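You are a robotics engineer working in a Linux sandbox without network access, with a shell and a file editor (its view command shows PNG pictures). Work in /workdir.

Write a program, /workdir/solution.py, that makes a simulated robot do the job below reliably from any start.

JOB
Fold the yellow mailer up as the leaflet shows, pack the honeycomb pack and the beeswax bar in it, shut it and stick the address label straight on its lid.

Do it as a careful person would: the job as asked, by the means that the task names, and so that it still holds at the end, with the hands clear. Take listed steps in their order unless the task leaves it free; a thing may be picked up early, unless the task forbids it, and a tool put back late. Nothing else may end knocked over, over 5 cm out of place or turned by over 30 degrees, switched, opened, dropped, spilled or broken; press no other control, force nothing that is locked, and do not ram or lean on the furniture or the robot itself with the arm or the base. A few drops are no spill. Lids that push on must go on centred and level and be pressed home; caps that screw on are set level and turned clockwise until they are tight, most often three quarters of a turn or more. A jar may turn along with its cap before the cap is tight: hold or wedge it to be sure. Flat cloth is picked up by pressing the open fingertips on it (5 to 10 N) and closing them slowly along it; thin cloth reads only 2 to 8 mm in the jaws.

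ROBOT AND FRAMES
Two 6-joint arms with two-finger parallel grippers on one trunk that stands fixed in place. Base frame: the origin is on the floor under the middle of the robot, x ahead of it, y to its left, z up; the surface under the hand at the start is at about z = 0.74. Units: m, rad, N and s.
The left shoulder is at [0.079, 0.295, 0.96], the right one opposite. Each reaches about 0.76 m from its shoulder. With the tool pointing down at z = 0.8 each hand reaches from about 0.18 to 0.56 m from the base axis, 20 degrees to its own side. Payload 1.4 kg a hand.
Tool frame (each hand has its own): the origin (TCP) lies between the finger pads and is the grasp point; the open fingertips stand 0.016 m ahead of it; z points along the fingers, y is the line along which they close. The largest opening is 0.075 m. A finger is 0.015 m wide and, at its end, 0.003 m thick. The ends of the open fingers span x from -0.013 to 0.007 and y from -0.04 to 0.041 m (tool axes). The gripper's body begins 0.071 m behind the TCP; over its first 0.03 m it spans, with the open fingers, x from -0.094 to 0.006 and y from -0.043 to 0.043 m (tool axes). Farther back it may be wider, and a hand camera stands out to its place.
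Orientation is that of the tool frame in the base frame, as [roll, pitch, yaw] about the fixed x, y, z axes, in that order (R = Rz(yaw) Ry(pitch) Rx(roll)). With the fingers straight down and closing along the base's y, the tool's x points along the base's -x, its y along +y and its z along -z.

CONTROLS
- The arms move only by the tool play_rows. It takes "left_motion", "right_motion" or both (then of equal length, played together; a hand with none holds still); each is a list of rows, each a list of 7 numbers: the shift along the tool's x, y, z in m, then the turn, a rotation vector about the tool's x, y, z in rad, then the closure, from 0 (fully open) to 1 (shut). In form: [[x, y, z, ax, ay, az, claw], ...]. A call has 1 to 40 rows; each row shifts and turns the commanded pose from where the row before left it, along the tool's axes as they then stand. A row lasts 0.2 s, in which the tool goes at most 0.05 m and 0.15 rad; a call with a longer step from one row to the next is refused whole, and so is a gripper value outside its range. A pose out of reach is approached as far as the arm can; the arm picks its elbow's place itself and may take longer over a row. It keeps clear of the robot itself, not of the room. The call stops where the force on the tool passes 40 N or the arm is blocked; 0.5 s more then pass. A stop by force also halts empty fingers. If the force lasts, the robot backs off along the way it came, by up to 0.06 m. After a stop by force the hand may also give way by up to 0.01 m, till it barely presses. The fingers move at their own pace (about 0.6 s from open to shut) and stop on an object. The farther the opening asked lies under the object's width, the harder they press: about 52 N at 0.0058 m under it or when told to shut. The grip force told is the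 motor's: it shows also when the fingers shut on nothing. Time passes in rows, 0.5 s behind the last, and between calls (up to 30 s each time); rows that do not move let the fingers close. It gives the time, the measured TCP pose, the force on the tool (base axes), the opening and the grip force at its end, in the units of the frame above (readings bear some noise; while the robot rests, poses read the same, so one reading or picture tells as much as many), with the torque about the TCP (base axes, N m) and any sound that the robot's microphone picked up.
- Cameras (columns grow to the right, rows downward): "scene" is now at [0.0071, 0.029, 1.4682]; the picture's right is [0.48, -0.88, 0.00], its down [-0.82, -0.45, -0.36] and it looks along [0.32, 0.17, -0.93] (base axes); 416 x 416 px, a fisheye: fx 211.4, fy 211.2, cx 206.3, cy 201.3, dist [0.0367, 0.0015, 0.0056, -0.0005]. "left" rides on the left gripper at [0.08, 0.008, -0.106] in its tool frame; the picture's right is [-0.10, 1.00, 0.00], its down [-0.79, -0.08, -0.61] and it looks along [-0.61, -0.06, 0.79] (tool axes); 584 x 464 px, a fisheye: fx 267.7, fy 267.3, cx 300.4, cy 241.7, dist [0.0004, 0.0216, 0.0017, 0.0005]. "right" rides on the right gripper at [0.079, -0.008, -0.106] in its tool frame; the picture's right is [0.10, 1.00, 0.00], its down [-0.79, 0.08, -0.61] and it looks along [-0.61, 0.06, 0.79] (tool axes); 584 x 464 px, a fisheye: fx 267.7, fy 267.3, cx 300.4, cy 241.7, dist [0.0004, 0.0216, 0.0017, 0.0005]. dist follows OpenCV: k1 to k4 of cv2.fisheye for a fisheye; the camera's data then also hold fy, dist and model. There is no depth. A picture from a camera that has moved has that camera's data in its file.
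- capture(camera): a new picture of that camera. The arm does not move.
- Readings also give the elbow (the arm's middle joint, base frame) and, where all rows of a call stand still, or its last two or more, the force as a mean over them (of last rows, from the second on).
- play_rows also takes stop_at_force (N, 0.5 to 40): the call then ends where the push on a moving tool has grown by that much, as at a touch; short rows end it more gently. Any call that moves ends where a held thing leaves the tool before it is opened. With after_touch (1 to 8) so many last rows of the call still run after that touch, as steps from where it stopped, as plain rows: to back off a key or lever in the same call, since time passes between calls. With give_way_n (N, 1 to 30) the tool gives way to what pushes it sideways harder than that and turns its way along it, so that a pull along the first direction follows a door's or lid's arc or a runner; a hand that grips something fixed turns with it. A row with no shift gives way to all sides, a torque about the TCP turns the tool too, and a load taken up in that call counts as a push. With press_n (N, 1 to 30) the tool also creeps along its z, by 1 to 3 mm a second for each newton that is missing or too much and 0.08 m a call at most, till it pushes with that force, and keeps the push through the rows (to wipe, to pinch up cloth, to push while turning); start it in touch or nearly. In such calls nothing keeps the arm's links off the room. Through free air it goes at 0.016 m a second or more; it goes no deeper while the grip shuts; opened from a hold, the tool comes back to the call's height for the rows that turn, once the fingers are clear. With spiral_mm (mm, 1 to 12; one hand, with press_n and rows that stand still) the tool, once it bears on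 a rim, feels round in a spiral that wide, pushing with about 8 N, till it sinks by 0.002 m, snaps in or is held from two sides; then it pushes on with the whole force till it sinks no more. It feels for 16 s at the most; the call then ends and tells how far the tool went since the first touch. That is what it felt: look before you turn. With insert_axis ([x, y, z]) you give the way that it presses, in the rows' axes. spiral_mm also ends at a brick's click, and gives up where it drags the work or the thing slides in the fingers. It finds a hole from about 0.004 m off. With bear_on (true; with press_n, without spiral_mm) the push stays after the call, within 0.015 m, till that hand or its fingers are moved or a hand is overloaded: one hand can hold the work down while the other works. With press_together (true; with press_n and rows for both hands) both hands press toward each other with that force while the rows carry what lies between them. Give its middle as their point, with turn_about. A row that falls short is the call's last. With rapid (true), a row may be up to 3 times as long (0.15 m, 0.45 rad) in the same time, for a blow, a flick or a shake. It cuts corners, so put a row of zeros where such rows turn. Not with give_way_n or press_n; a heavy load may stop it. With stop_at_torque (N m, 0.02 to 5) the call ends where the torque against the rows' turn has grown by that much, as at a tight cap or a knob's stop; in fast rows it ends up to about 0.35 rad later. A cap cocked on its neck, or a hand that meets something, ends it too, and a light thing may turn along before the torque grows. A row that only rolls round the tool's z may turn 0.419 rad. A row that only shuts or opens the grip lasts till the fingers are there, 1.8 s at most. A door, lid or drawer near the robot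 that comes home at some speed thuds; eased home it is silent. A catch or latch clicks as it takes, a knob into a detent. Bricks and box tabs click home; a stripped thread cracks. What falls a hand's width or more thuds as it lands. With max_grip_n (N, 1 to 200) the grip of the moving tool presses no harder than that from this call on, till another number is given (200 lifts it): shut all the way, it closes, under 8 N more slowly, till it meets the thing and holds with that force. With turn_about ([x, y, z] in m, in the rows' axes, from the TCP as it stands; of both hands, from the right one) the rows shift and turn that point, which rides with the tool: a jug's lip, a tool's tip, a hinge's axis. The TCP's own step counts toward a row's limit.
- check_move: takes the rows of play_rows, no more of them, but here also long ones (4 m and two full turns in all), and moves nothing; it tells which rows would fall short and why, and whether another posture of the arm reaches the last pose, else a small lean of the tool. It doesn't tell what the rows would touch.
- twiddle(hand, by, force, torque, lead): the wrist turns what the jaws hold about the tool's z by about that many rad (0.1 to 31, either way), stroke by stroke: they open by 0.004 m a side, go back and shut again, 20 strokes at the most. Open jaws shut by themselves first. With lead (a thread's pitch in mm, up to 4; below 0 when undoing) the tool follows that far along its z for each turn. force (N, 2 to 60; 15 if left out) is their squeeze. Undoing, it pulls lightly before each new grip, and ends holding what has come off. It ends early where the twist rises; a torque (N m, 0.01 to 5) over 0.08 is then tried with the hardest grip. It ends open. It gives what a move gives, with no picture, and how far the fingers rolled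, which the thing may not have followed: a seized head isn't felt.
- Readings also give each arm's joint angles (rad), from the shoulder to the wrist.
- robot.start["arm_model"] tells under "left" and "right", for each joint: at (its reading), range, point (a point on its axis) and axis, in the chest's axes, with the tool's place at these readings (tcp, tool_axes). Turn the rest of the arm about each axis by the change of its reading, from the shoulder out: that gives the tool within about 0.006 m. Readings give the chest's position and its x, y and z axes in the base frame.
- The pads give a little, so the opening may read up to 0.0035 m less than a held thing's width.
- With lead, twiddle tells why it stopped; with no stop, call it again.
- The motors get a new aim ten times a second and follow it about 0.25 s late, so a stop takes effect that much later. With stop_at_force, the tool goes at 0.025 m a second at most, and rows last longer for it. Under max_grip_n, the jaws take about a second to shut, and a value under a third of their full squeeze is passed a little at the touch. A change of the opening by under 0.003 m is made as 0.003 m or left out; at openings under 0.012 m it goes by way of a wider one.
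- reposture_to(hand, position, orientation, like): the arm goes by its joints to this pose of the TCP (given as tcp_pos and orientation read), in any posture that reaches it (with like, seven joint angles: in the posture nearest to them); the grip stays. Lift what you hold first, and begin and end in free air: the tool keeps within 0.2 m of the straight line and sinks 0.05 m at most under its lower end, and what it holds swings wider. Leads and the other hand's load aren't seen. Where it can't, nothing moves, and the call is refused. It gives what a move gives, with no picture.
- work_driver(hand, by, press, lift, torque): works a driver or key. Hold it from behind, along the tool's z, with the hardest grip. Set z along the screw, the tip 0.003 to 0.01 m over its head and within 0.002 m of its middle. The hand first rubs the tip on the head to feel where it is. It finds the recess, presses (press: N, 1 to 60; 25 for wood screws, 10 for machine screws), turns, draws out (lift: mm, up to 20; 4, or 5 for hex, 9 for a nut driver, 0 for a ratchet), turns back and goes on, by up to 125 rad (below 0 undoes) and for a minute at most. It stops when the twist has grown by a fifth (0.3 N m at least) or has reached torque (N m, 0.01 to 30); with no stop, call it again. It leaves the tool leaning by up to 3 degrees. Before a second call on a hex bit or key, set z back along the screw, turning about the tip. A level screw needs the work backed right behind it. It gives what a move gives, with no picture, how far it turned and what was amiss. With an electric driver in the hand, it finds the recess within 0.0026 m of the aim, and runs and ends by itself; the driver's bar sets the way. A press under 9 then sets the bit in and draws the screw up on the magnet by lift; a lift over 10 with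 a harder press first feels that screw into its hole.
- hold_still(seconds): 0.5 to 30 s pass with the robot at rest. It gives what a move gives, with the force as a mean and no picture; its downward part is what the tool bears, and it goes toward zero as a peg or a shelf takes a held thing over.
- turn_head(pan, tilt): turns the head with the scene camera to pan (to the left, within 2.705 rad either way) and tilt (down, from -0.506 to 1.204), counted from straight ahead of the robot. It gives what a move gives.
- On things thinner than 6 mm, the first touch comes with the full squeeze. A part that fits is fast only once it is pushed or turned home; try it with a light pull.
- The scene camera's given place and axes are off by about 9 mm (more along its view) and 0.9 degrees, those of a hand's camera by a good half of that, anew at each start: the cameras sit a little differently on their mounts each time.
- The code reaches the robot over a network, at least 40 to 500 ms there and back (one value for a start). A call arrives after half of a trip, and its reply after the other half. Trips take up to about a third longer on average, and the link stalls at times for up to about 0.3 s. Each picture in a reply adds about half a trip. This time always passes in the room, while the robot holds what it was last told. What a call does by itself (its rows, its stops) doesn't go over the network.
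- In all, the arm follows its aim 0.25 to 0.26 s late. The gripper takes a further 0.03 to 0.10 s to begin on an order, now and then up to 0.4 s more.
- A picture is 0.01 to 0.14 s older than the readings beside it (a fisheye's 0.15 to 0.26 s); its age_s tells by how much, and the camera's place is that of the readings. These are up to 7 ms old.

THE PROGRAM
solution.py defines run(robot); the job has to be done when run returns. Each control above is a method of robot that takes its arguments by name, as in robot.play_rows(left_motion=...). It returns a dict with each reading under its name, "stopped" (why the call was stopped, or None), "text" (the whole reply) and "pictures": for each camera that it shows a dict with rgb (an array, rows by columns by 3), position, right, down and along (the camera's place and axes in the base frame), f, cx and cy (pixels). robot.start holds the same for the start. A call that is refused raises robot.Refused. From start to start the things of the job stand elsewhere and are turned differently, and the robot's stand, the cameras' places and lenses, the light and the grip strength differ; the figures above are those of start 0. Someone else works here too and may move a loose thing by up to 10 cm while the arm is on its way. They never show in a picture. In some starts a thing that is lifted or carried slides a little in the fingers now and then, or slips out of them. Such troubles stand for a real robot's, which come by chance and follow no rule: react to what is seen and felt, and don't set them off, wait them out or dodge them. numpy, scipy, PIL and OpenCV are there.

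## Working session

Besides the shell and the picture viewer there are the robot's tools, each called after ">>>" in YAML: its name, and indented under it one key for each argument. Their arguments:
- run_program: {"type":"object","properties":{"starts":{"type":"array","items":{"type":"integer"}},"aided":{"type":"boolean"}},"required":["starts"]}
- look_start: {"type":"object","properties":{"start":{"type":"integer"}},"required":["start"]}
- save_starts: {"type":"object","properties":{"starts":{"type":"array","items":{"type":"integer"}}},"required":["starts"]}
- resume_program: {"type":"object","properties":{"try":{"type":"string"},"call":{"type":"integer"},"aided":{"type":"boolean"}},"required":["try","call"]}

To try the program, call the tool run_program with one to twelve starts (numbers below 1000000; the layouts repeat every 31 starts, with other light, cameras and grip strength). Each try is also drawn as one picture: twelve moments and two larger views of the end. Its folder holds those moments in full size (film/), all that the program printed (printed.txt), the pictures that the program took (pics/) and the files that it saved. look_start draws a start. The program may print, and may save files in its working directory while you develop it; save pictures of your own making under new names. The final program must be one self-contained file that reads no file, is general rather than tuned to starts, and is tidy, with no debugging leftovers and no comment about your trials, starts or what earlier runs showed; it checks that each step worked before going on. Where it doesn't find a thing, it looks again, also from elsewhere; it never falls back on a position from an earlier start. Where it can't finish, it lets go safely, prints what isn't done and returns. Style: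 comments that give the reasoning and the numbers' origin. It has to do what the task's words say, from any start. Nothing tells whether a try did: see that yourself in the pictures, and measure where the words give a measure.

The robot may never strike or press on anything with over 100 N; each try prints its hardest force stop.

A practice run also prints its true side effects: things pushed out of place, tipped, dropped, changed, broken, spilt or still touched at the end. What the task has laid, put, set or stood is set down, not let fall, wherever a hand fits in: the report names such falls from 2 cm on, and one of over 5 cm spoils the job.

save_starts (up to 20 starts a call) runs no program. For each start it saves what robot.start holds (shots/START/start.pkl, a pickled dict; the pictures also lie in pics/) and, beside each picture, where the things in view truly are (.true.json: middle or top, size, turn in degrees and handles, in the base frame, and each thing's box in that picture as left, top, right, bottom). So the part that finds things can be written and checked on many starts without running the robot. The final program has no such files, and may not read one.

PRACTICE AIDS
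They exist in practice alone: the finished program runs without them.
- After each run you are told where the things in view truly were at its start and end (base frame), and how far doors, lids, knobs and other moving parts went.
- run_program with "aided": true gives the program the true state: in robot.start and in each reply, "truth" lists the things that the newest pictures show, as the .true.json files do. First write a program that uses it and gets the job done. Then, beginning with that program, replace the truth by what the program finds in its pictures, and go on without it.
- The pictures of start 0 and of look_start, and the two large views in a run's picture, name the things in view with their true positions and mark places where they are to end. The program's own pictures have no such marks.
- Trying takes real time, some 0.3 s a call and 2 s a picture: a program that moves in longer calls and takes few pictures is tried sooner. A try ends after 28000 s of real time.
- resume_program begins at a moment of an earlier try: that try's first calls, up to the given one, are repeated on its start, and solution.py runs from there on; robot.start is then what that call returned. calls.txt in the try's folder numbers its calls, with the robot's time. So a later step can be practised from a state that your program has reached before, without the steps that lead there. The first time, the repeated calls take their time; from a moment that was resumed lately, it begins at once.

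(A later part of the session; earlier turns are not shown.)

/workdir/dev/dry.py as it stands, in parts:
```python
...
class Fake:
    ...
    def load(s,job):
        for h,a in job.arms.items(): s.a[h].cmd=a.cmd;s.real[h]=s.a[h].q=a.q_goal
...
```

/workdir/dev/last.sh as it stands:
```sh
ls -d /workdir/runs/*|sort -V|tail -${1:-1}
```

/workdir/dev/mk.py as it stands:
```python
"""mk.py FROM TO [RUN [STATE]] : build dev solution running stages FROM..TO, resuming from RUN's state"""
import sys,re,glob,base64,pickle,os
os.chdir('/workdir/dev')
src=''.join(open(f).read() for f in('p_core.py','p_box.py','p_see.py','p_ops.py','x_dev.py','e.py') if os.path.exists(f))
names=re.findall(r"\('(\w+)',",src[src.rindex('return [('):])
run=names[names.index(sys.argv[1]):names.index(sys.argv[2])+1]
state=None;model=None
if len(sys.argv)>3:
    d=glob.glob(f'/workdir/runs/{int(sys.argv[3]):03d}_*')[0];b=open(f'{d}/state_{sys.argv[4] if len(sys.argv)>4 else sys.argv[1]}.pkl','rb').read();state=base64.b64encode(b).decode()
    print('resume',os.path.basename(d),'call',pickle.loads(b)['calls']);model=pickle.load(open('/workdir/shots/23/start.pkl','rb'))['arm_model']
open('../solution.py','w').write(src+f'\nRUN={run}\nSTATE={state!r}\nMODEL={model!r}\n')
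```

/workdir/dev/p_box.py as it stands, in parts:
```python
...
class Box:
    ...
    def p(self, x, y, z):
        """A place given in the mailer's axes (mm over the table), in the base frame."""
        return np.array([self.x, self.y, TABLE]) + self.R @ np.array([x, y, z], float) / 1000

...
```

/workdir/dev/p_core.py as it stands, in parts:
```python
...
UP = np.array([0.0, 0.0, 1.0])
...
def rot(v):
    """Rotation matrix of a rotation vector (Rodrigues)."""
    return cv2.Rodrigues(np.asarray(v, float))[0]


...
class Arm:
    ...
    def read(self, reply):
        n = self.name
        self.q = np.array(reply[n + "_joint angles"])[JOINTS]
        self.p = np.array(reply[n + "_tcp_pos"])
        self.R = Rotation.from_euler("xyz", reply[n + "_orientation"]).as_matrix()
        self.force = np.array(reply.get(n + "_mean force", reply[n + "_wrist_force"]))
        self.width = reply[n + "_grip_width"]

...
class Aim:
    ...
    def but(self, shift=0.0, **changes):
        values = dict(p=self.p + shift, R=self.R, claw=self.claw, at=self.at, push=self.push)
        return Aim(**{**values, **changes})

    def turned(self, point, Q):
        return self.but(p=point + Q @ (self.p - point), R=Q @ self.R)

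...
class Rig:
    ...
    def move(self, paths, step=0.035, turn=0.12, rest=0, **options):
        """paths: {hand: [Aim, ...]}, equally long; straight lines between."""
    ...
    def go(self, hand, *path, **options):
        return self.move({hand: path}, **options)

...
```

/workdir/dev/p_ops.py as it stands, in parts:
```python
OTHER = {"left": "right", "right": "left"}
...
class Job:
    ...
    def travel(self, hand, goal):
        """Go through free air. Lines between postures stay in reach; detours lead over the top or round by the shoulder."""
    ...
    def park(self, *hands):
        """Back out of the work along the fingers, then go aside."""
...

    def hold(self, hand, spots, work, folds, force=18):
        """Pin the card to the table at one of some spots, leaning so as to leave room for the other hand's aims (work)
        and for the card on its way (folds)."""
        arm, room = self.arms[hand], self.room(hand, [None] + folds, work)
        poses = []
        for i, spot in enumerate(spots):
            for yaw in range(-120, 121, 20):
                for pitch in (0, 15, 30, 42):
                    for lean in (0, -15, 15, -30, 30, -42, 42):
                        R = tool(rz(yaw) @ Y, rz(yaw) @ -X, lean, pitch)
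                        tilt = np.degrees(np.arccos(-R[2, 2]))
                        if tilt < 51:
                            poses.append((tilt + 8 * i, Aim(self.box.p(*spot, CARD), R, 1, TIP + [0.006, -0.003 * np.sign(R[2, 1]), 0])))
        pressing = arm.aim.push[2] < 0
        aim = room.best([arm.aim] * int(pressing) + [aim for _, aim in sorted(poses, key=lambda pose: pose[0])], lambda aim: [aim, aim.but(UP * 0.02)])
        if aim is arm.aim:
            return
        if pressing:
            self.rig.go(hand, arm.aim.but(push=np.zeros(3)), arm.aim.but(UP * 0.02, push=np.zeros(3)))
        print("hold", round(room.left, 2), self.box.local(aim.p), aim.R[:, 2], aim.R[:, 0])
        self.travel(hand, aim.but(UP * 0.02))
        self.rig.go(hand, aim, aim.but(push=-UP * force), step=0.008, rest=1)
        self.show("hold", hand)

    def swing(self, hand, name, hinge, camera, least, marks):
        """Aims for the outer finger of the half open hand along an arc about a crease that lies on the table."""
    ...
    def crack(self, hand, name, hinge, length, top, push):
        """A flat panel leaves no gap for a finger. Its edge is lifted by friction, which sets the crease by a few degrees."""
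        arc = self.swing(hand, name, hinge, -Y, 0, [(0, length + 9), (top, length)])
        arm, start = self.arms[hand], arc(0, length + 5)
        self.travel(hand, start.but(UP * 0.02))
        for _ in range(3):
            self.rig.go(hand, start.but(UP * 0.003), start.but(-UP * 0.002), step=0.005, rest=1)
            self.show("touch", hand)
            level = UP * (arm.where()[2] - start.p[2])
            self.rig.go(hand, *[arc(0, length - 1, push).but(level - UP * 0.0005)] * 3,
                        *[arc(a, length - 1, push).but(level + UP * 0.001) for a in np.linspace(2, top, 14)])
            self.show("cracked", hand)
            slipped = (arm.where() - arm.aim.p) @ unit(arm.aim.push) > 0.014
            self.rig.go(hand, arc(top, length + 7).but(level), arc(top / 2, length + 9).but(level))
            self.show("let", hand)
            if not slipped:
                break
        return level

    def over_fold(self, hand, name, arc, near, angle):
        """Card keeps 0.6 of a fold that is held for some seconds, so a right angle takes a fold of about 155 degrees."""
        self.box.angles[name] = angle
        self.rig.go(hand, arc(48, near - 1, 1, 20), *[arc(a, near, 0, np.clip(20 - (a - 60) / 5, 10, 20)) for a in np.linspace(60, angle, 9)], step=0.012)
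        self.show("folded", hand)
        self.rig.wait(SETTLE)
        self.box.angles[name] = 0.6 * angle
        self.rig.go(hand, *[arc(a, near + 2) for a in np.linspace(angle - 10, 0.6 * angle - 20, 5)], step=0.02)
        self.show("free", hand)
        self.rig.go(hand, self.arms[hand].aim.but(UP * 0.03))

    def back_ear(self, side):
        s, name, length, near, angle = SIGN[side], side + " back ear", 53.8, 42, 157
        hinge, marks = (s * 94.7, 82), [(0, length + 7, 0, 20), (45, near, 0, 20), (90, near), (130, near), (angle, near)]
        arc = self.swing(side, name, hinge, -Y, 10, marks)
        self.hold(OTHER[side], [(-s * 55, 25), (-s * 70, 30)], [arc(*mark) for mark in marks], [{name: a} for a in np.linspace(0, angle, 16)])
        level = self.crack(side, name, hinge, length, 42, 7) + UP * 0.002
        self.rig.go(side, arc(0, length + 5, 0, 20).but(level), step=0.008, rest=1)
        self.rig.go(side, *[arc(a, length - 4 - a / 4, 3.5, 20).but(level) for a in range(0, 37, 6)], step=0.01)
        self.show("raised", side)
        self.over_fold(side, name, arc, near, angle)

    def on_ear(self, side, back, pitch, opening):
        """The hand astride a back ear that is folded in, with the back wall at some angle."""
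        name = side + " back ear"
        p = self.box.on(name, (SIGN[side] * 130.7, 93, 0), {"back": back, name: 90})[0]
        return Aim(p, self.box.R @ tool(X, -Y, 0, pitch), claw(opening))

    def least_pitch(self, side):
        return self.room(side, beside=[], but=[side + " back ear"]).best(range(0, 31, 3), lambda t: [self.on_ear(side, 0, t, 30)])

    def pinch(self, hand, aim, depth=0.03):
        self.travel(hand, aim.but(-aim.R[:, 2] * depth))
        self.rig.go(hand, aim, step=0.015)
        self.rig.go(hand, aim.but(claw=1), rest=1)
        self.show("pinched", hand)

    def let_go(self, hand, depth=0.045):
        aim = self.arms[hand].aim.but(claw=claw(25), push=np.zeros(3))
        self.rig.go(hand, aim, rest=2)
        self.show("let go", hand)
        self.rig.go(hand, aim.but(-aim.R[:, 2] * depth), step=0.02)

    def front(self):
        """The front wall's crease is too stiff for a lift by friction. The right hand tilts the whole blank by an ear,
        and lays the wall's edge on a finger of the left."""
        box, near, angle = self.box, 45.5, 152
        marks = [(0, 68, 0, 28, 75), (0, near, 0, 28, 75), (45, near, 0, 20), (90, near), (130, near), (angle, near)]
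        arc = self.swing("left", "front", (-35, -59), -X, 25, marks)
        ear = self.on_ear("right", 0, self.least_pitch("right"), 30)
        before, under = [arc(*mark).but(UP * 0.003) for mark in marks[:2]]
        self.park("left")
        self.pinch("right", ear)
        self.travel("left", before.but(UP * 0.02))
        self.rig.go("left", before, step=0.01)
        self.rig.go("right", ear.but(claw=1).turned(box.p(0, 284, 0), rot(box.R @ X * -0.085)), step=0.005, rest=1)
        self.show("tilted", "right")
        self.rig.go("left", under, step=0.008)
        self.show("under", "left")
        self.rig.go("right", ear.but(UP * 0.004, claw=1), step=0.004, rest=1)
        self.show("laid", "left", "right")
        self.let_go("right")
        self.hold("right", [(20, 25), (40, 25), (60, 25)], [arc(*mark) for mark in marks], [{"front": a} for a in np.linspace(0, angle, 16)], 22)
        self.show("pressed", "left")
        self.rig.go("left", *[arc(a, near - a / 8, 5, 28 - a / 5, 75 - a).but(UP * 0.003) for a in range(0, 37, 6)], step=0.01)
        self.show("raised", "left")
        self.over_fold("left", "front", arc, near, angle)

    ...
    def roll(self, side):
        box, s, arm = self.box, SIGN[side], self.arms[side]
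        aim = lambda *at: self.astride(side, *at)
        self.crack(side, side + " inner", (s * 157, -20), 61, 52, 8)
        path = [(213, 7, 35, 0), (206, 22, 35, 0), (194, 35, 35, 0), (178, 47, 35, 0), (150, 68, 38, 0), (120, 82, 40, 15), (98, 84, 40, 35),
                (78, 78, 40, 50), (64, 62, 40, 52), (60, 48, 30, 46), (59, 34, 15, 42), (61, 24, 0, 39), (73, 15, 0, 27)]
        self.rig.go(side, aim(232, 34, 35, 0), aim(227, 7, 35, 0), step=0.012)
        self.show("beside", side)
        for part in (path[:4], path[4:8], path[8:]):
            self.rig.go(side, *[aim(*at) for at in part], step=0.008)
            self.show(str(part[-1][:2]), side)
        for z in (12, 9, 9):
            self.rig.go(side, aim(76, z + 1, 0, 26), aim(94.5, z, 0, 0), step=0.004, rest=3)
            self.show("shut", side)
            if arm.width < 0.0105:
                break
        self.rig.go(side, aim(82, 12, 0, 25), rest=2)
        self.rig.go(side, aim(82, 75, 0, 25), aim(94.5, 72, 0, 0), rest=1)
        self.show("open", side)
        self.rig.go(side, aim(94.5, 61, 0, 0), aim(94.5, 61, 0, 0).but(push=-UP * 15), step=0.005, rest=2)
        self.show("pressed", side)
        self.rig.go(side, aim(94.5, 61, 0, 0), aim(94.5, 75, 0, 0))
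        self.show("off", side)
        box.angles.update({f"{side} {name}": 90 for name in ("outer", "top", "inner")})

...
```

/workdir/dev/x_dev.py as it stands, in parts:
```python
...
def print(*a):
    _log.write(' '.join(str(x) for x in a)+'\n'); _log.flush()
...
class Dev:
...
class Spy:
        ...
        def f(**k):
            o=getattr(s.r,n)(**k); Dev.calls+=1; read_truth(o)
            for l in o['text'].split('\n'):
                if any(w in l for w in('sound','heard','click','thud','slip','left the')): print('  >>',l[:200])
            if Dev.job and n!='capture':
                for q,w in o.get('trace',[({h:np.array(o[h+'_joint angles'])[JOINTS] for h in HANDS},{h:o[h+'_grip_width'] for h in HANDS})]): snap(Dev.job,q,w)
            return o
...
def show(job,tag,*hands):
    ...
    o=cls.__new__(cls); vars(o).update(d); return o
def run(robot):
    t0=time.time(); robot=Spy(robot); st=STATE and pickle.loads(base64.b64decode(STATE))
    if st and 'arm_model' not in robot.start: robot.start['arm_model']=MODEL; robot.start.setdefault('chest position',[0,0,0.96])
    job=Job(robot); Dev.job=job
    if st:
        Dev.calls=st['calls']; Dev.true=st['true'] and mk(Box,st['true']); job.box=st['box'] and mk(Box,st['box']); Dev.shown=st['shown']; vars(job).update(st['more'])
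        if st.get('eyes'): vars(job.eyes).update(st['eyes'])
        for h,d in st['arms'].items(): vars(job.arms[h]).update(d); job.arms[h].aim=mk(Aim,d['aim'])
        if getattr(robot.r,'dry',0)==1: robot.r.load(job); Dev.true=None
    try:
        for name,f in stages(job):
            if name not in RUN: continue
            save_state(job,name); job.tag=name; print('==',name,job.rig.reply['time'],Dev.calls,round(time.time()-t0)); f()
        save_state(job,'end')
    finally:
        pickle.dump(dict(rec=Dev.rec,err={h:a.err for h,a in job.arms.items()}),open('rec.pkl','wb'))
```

```bash
cd /workdir/dev; sed -n '/== front/,/== lfe/p' $(./last.sh)/log.txt | cut -c1-250 | head -12; sed -n '/== lr/,/beside/p' $(./last.sh)/log.txt | cut -c1-200; python3 - <<'EOF'
import pickle,glob
R=pickle.load(open(glob.glob('/workdir/runs/030*/rec.pkl')[0],'rb'))['rec']
for i in range(31,39): b=R[i]['box'];print(i,[round(v,4) for v in b[:3]],{k:v for k,v in b[3].items() if abs(v)>0.4})
EOF
```

```text
== front 58.8 27 103
23 located
pitch front 25
28 pinched r:[94.2 92.2 39. ] lag[-0.5 -0.8  1.7] F[-0.4  1.2  1.7] w2.2 g50 Rbe=89
31 tilted r:[94.4 98.3 50.9] lag[-0.3  1.4 -2.5] F[ 0.7 -3.9 -1. ] w2.2 g50 M(-1,2,-0) tilt4 lid=2
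32 under l:[ -35.5 -105.3    2.6] lag[-0.5 -0.8 -0.4] F[-1.6 -3.2  1. ] M(-1,2,-0) tilt4
33 laid l:[ -35.6 -105.8    2.4] lag[-0.6 -1.3 -0.6] F[-1.  -2.3  1.3] r:[94.  93.1 40.1] lag[-0.7  0.1 -1.2] F[-1.7  7.4 -1. ] w2.2 g50 M(-0,2,-1) tilt5 back=5 lid=1 Rbe=91
34 let go r:[94.5 93.2 39.6] lag[-0.2  0.2 -1.7] F[-0.   0.   0.1] M(-0,6,-1) tilt4 back=2
hold 0.96 [60.  25.   2.6] [ 0.5  0.4 -0.8] [-0.9  0.2 -0.4]
37 hold r:[65.6 19.8 -4.6] lag[ 5.6 -5.2 -7.2] F[-1.1  2.2 21.5] w0.0 g38 M(-1,10,-2) front=4 back=0
37 pressed l:[ -36.4 -106.2    2. ] lag[-1.4 -1.7 -1. ] F[ 0.2 -0.4  0.8] M(-1,10,-2)
38 raised l:[-36.9 -80.6  29.8] lag[-1.9 12.4  2.5] F[ 0.6 -0.1 -3.6] M(-2,15,-4) front=0
== lr 228.5 95 361
85 located M(-2,-0,-0)
pitch left inner 0
87 touch l:[-224.3  -20.     1.1] lag[-1.3  0.   3.1] F[-0.3  3.8  7.5]
88 cracked l:[-197.5  -22.9   43.3] lag[-2.6 -2.9 -6.6] F[-6.4 -0.8  0.1] w30.6 g3 M(6,1,1) Lo=6 Lt=15 Li=15 Rbe=93
89 let l:[-221.4  -20.7   33.1] lag[-0.9 -0.7  1.2] F[ 0.2 -0.9  3.2] M(6,1,1) Lo=0 Lt=1 Li=-0
90 beside l:[-227.8  -15.3    6. ] lag[-0.8 -1.3 -1. ] F[-0.3 -0.6  2.1] w0.0 g38 M(6,1,1)
31 [np.float64(0.3947), np.float64(0.0081), np.float64(-88.5011)] {'lid': 2.2, 'right back ear': 88.7}
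32 [np.float64(0.395), np.float64(0.0081), np.float64(-88.503)] {'lid': 2.2, 'right back ear': 88.6}
33 [np.float64(0.3948), np.float64(0.0078), np.float64(-89.0218)] {'front': 1.0, 'back': 5.1, 'lid': 0.6, 'right back ear': 91.0, 'right outer': 1.2}
34 [np.float64(0.399), np.float64(0.008), np.float64(-89.3106)] {'front': 1.0, 'back': 2.3, 'lid': 1.3, 'right back ear': 91.0, 'right wing': 0.5}
35 [np.float64(0.399), np.float64(0.008), np.float64(-89.2855)] {'front': 1.0, 'back': 2.2, 'lid': 1.3, 'right back ear': 91.0, 'right wing': 0.5}
36 [np.float64(0.4), np.float64(0.008), np.float64(-89.2855)] {'front': 1.0, 'back': 1.9, 'lid': 1.3, 'right back ear': 91.0, 'right wing': 0.5}
37 [np.float64(0.4027), np.float64(0.009), np.float64(-90.2079)] {'front': 3.6, 'lid': 1.3, 'right back ear': 91.0, 'right wing': 0.5}
38 [np.float64(0.4076), np.float64(0.01), np.float64(-92.8713)] {'lid': 1.3, 'right back ear': 90.9, 'right wing': 0.5}
```

```bash
cd /workdir/dev; python3 - <<'EOF'
s=open('p_ops.py').read()
s=s.replace('''    def hold(self, hand, spots, work, folds, force=18):
        """Pin the card to the table at one of some spots, leaning so as to leave room for the other hand's aims (work)
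        and for the card on its way (folds)."""
''','''    def against(self, hand, *path, **options):
        """Push along the table while the hand that holds the card pushes back as hard, so that the card stays put."""
        other = self.arms[OTHER[hand]].aim
        back = [other.but(push=np.r_[-aim.push[:2], other.push[2]]) for aim in path]
        self.rig.move({hand: path, OTHER[hand]: back}, **options)

    def hold(self, hand, spots, work, folds):
        aim = self.over_spot(hand, spots, work, folds)
        if aim is not self.arms[hand].aim:
            self.rig.go(hand, aim, aim.but(push=-UP * 18), step=0.008, rest=1)
            self.show("hold", hand)

    def over_spot(self, hand, spots, work, folds, height=0.02):
        """Get ready to pin the card to the table at one of some spots, leaning so as to leave room for the other hand's
        aims (work) and for the card on its way (folds)."""
''')
s=s.replace("lambda aim: [aim, aim.but(UP * 0.02)])\n        if aim is arm.aim:\n            return\n","lambda aim: [aim, aim.but(UP * height)])\n        if aim is arm.aim:\n            return aim\n")
s=s.replace('''        self.travel(hand, aim.but(UP * 0.02))
        self.rig.go(hand, aim, aim.but(push=-UP * force), step=0.008, rest=1)
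        self.show("hold", hand)
''','''        self.travel(hand, aim.but(UP * height))
        return aim
''')
s=s.replace('''            self.rig.go(hand, *[arc(0, length - 1, push).but(level - UP * 0.0005)] * 3,
                        *[arc(a, length - 1, push).but(level + UP * 0.001) for a in np.linspace(2, top, 14)])''','''            self.against(hand, *[arc(0, length - 1, push).but(level - UP * 0.0005)] * 3,
                         *[arc(a, length - 1, push).but(level + UP * (0.001 + a / 12000)) for a in np.linspace(2, top, 14)])''')
s=s.replace("            self.rig.go(hand, arc(top, length + 7).but(level), arc(top / 2","            self.against(hand, arc(top, length + 7).but(level), arc(top / 2")
s=s.replace("self.rig.go(hand, arc(48, near - 1, 1, 20), *[","self.against(hand, arc(48, near - 1, 1, 20), *[")
s=s.replace("self.rig.go(side, *[arc(a, length - 4 - a / 4, 3.5, 20)","self.against(side, *[arc(a, length - 4 - a / 4, 3.5, 20)")
a=s.index("        marks = [(0, 68, 0, 28, 75)"); b=s.index("        self.over_fold(\"left\", \"front\"")
s=s[:a]+'''        marks = [(0, 66, 0, 27, 75), (0, 42, 0, 30, 75), (45, near, 0, 20), (90, near), (130, near), (angle, near)]
        arc = self.swing("left", "front", (-35, -59), -X, 25, marks)
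        ear = self.on_ear("right", 0, self.least_pitch("right"), 30)
        tilted = lambda by: ear.but(claw=1).turned(box.p(0, 284, 0), rot(box.R @ X * -by))
        before, under = [arc(*mark).but(UP * 0.003) for mark in marks[:2]]
        self.park("left")
        self.pinch("right", ear)
        self.travel("left", before.but(UP * 0.02))
        self.rig.go("left", before, step=0.01)
        self.rig.go("right", tilted(0.1), step=0.005, rest=1)
        self.show("tilted", "right")
        self.rig.go("left", under, step=0.008)
        self.show("under", "left")
        self.rig.go("right", tilted(0.05), step=0.003, rest=1)
        self.show("laid", "left", "right")
        self.let_go("right")
        spot = self.over_spot("right", [(20, 25), (40, 25), (60, 25)], [arc(*mark) for mark in marks], [{"front": a} for a in np.linspace(0, angle, 16)], 0.03)
        spot, inward = spot.but(box.R @ Y * -0.003), box.R @ Y * 4
        self.rig.move({"left": [under, under.but(push=inward / 2), under.but(push=inward)],
                       "right": [spot.but(UP * 0.008), spot.but(push=-UP * 5 - inward / 2), spot.but(push=-UP * 22 - inward)]}, step=0.004, rest=1)
        self.show("pressed", "left", "right")
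        self.against("left", *[arc(a, 42 - a / 12, 4, 30 - a / 4, 75 - a).but(UP * 0.003) for a in range(0, 37, 6)], step=0.01)
        self.show("raised", "left")
'''+s[b:]
s=s.replace("(s * 157, -20), 61, 52, 8)","(s * 157, -20), 61, 64, 8)")
open('p_ops.py','w').write(s)
s=open('x_dev.py').read()
s=s.replace("round(time.time()-t0)); f()\n","""round(time.time()-t0)); f()
            if Dev.true and name in EXPECT:
                bad=[(k,Dev.true.angles[k]) for k in EXPECT[name] if Dev.true.angles[k]<70]
                if bad: print('FAILED',bad); break
""").replace("def run(robot):","EXPECT=dict(rbe=['right back ear'],lbe=['left back ear'],lfe=['left front ear'],rfe=['right front ear'],front=['front'],lr=['left inner'],rr=['right inner'])\ndef run(robot):")
open('x_dev.py','w').write(s)
EOF
python3 mk.py front look 30 && python3 dry.py 23; grep "hold\|tight" /tmp/dry/log.txt
```

```text
resume 030_start23 call 27
front : r.right back ear 0@12, r.front 7@53, l.front 0@58
lfe : l.left front ear 0@67
lbe : l.left back ear 0@115
swap : 
rfe : r.right front ear 0@149, hh 23@159
raise : l.left back ear 0@187, r.right back ear 0@199, r.right front ear 7@215
lr : r.right front ear 7@216, r.right back ear 0@216, l.left front ear 0@260, l.left back ear 2@261
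shift : r.right front ear 7@275, r.right back ear 0@275, l.left front ear 0@278, l.left outer 0@278, l.left top 0@278, l.left inner 0@278
rr : l.left front ear 0@296, l.left outer 0@296, l.left top 0@296, l.left inner 0@296, r.right front ear 0@340, hh 24@338, r.right back ear 2@341
go : l.left front ear 0@355, l.left outer 0@355, l.left top 0@355, l.left inner 0@355
look : l.left outer 6@361, l.left top 7@364, l.left inner 7@361
time 239 calls 95
hold 0.95 [60.  25.   2.6] [ 0.5  0.4 -0.8] [-0.9  0.2 -0.4]
hold 1.0 [-55.   25.    2.6] [ 0.4 -0.4 -0.8] [-0.9  0.2 -0.5]
```

>>> resume_program:
  try: "030_start23"
  call: 27
  aided: true

```text
start 23: the program ran to its end; ended at 112 s after 20 calls; force stops 0; side effects: hp mailer is still touched; picture: runs/031_start23/film.png
truly, at the start (base frame, m): yellow mailer middle [0.359, -0.012, 0.741], turned -89.0 degrees; honeycomb pack middle [0.346, 0.441, 0.753], turned -119.0 degrees; yellow mailer inside top [0.363, -0.011, 0.743], turned -89.0 degrees; beeswax bar middle [0.333, 0.31, 0.75], turned 158.0 degrees; address label middle [0.385, -0.329, 0.815], turned -125.0 degrees; yellow mailer right outer wall middle [0.36, -0.139, 0.741], turned to -0.0 degrees (shut 90.0, open 0.0); yellow mailer right front ear middle [0.274, -0.133, 0.741], turned to -0.0 degrees (shut 90.0, open 0.0); yellow mailer right wall top middle [0.361, -0.171, 0.741], turned to 0.0 degrees (shut 90.0, open 0.0); yellow mailer front wall middle [0.271, -0.012, 0.741], turned to 0.0 degrees (shut 90.0, open 0.0); yellow mailer right inner wall middle [0.361, -0.203, 0.741], turned to 0.0 degrees (shut 90.0, open 0.0); yellow mailer right back ear middle [0.447, -0.132, 0.741], turned to 0.0 degrees (shut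 90.0, open 0.0); yellow mailer back wall middle [0.447, -0.011, 0.741], turned to -0.0 degrees (shut 90.0, open 0.0); yellow mailer left inner wall middle [0.357, 0.18, 0.741], turned to 0.0 degrees (shut 90.0, open 0.0); yellow mailer left front ear middle [0.271, 0.109, 0.741], turned to -0.0 degrees (shut 90.0, open 0.0); yellow mailer left outer wall middle [0.358, 0.116, 0.741], turned to -0.0 degrees (shut 90.0, open 0.0); yellow mailer right lid wing middle [0.536, -0.118, 0.741], turned to 0.0 degrees (shut 90.0, open 0.0)
truly, at the end (base frame, m): yellow mailer middle [0.41, 0.011, 0.741], turned -91.0 degrees; honeycomb pack middle [0.346, 0.441, 0.753], turned -119.0 degrees; yellow mailer inside top [0.414, 0.011, 0.743], turned -91.0 degrees; beeswax bar middle [0.333, 0.31, 0.75], turned 158.0 degrees; address label middle [0.385, -0.329, 0.815], turned -125.0 degrees; yellow mailer right outer wall middle [0.407, -0.117, 0.742], turned to 0.2 degrees (shut 90.0, open 0.0); yellow mailer right back ear middle [0.495, -0.087, 0.768], turned to 88.3 degrees (shut 90.0, open 0.0); yellow mailer right wall top middle [0.406, -0.149, 0.742], turned to 0.0 degrees (shut 90.0, open 0.0); yellow mailer front wall middle [0.323, 0.013, 0.742], turned to 0.0 degrees (shut 90.0, open 0.0); yellow mailer right front ear middle [0.321, -0.108, 0.742], turned to 0.0 degrees (shut 90.0, open 0.0); yellow mailer back wall middle [0.499, 0.009, 0.741], turned to 0.0 degrees (shut 90.0, open 0.0); yellow mailer right inner wall middle [0.406, -0.181, 0.742], turned to 0.0 degrees (shut 90.0, open 0.0); yellow mailer left front ear middle [0.327, 0.134, 0.742], turned to 0.0 degrees (shut 90.0, open 0.0); yellow mailer left outer wall middle [0.414, 0.138, 0.742], turned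 to 0.1 degrees (shut 90.0, open 0.0); yellow mailer left wall top middle [0.414, 0.171, 0.742], turned to 0.5 degrees (shut 90.0, open 0.0); yellow mailer right lid wing middle [0.583, -0.102, 0.742], turned to 0.2 degrees (shut 90.0, open 0.0)
truly, parts that move: yellow mailer right outer wall turns from 90 (shut) to 0 (open) degrees: -0 at the start, -0.1 to 0.2 on the way, 0.2 at the end; yellow mailer right front ear turns from 90 (shut) to 0 (open) degrees: -0 at the start, -0 to -0 on the way, 0 at the end; yellow mailer right wall top turns from 90 (shut) to 0 (open) degrees: 0 at the start, 0 to 0 on the way, 0 at the end; yellow mailer front wall turns from 90 (shut) to 0 (open) degrees: 0 at the start, 0 to 3 on the way, 0 at the end; yellow mailer right inner wall turns from 90 (shut) to 0 (open) degrees: 0 at the start, 0 to 0 on the way, 0 at the end; yellow mailer right back ear turns from 90 (shut) to 0 (open) degrees: 0 at the start, -0.1 to 154.3 on the way, 88.3 at the end; yellow mailer back wall turns from 90 (shut) to 0 (open) degrees: -0 at the start, -0.4 to 0.6 on the way, 0 at the end; yellow mailer left inner wall turns from 90 (shut) to 0 (open) degrees: 0 at the start, 0 to 0 on the way, -0 at the end
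```

```bash
cd /workdir/dev; cat > lg.sh <<'EOF'
# compact log of the newest run
cat $(/workdir/dev/last.sh)/log.txt | grep -v "^pitch\|^hold\|touch\| let \|located$" | sed -E 's/([0-9])\.[0-9]? /\1 /g; s/([0-9])\.[0-9]?\]/\1]/g; s/\[ +/[/g; s/ +/ /g; s/ \]/]/g; s/ w0 g3[0-9]//g' | cut -c1-${1:-170}
EOF
chmod +x lg.sh; ./lg.sh | head -100
```

```text
== front 58 27 0
4 pinched r:[93 93 38] lag[-0 0 1] F[2 -5 0] w2 g50 Rbe=89
out of reach right [493 -85 796] 0.0021 [24 80 13 87 88 24]
7 tilted r:[92 103 54] lag[-2 6 -1] F[1 -4 1] w2 g50 M(2,-7,-0) tilt6 lid=6
8 under l:[-36 -103 2] lag[-1 -2 -1] F[-1 -2 2] M(-3,6,0) tilt4 lid=2 Rbe=86
9 laid l:[-36 -103 2] lag[-1 -2 -1] F[-1 -1 1] w74 g1 r:[93 97 46] lag[-1 2 -0] F[-0 4 0] w2 g50 M(-3,11,-0) tilt3
13 pressed l:[-37 -99 2] lag[-2 1 -0] F[-1 -2 -0] w75 g1 r:[67 7 -8] lag[7 -14 -11] F[0 5 23] M(-3,16,-2) front=3
14 raised l:[-37 -80 28] lag[-2 10 2] F[0 -1 -3] M(-3,17,-3) front=0
15 folded l:[-36 -20 23] lag[-1 -1 -0] F[-0 -2 2] M(-3,17,-3)
17 free l:[-35 -77 44] lag[-0 -1 -1] F[2 3 -1] M(-3,17,-3)
FAILED [('front', 0.0)]
```

```bash
cd /workdir; ls; ls dev; wc -l dev/*.py
```

```text
__pycache__
blank.png
dev
m_scene.png
pics
runs
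shots
solution.py
start0
tab.py
v.png
v2.png
base0.py
cal0.py
cal1.py
dry.py
e.py
e_main.py
fit0.py
kfit.py
kfit2.py
last.sh
lg.sh
mk.py
mk.sh
p_box.py
p_core.py
p_ops.py
util.py
view.py
x_dev.py
   31 dev/base0.py
   49 dev/cal0.py
   13 dev/cal1.py
   40 dev/dry.py
   22 dev/e.py
   18 dev/e_main.py
   72 dev/fit0.py
   17 dev/kfit.py
   15 dev/kfit2.py
   11 dev/mk.py
   79 dev/p_box.py
  302 dev/p_core.py
  363 dev/p_ops.py
   45 dev/util.py
   89 dev/view.py
   88 dev/x_dev.py
 1254 total
```

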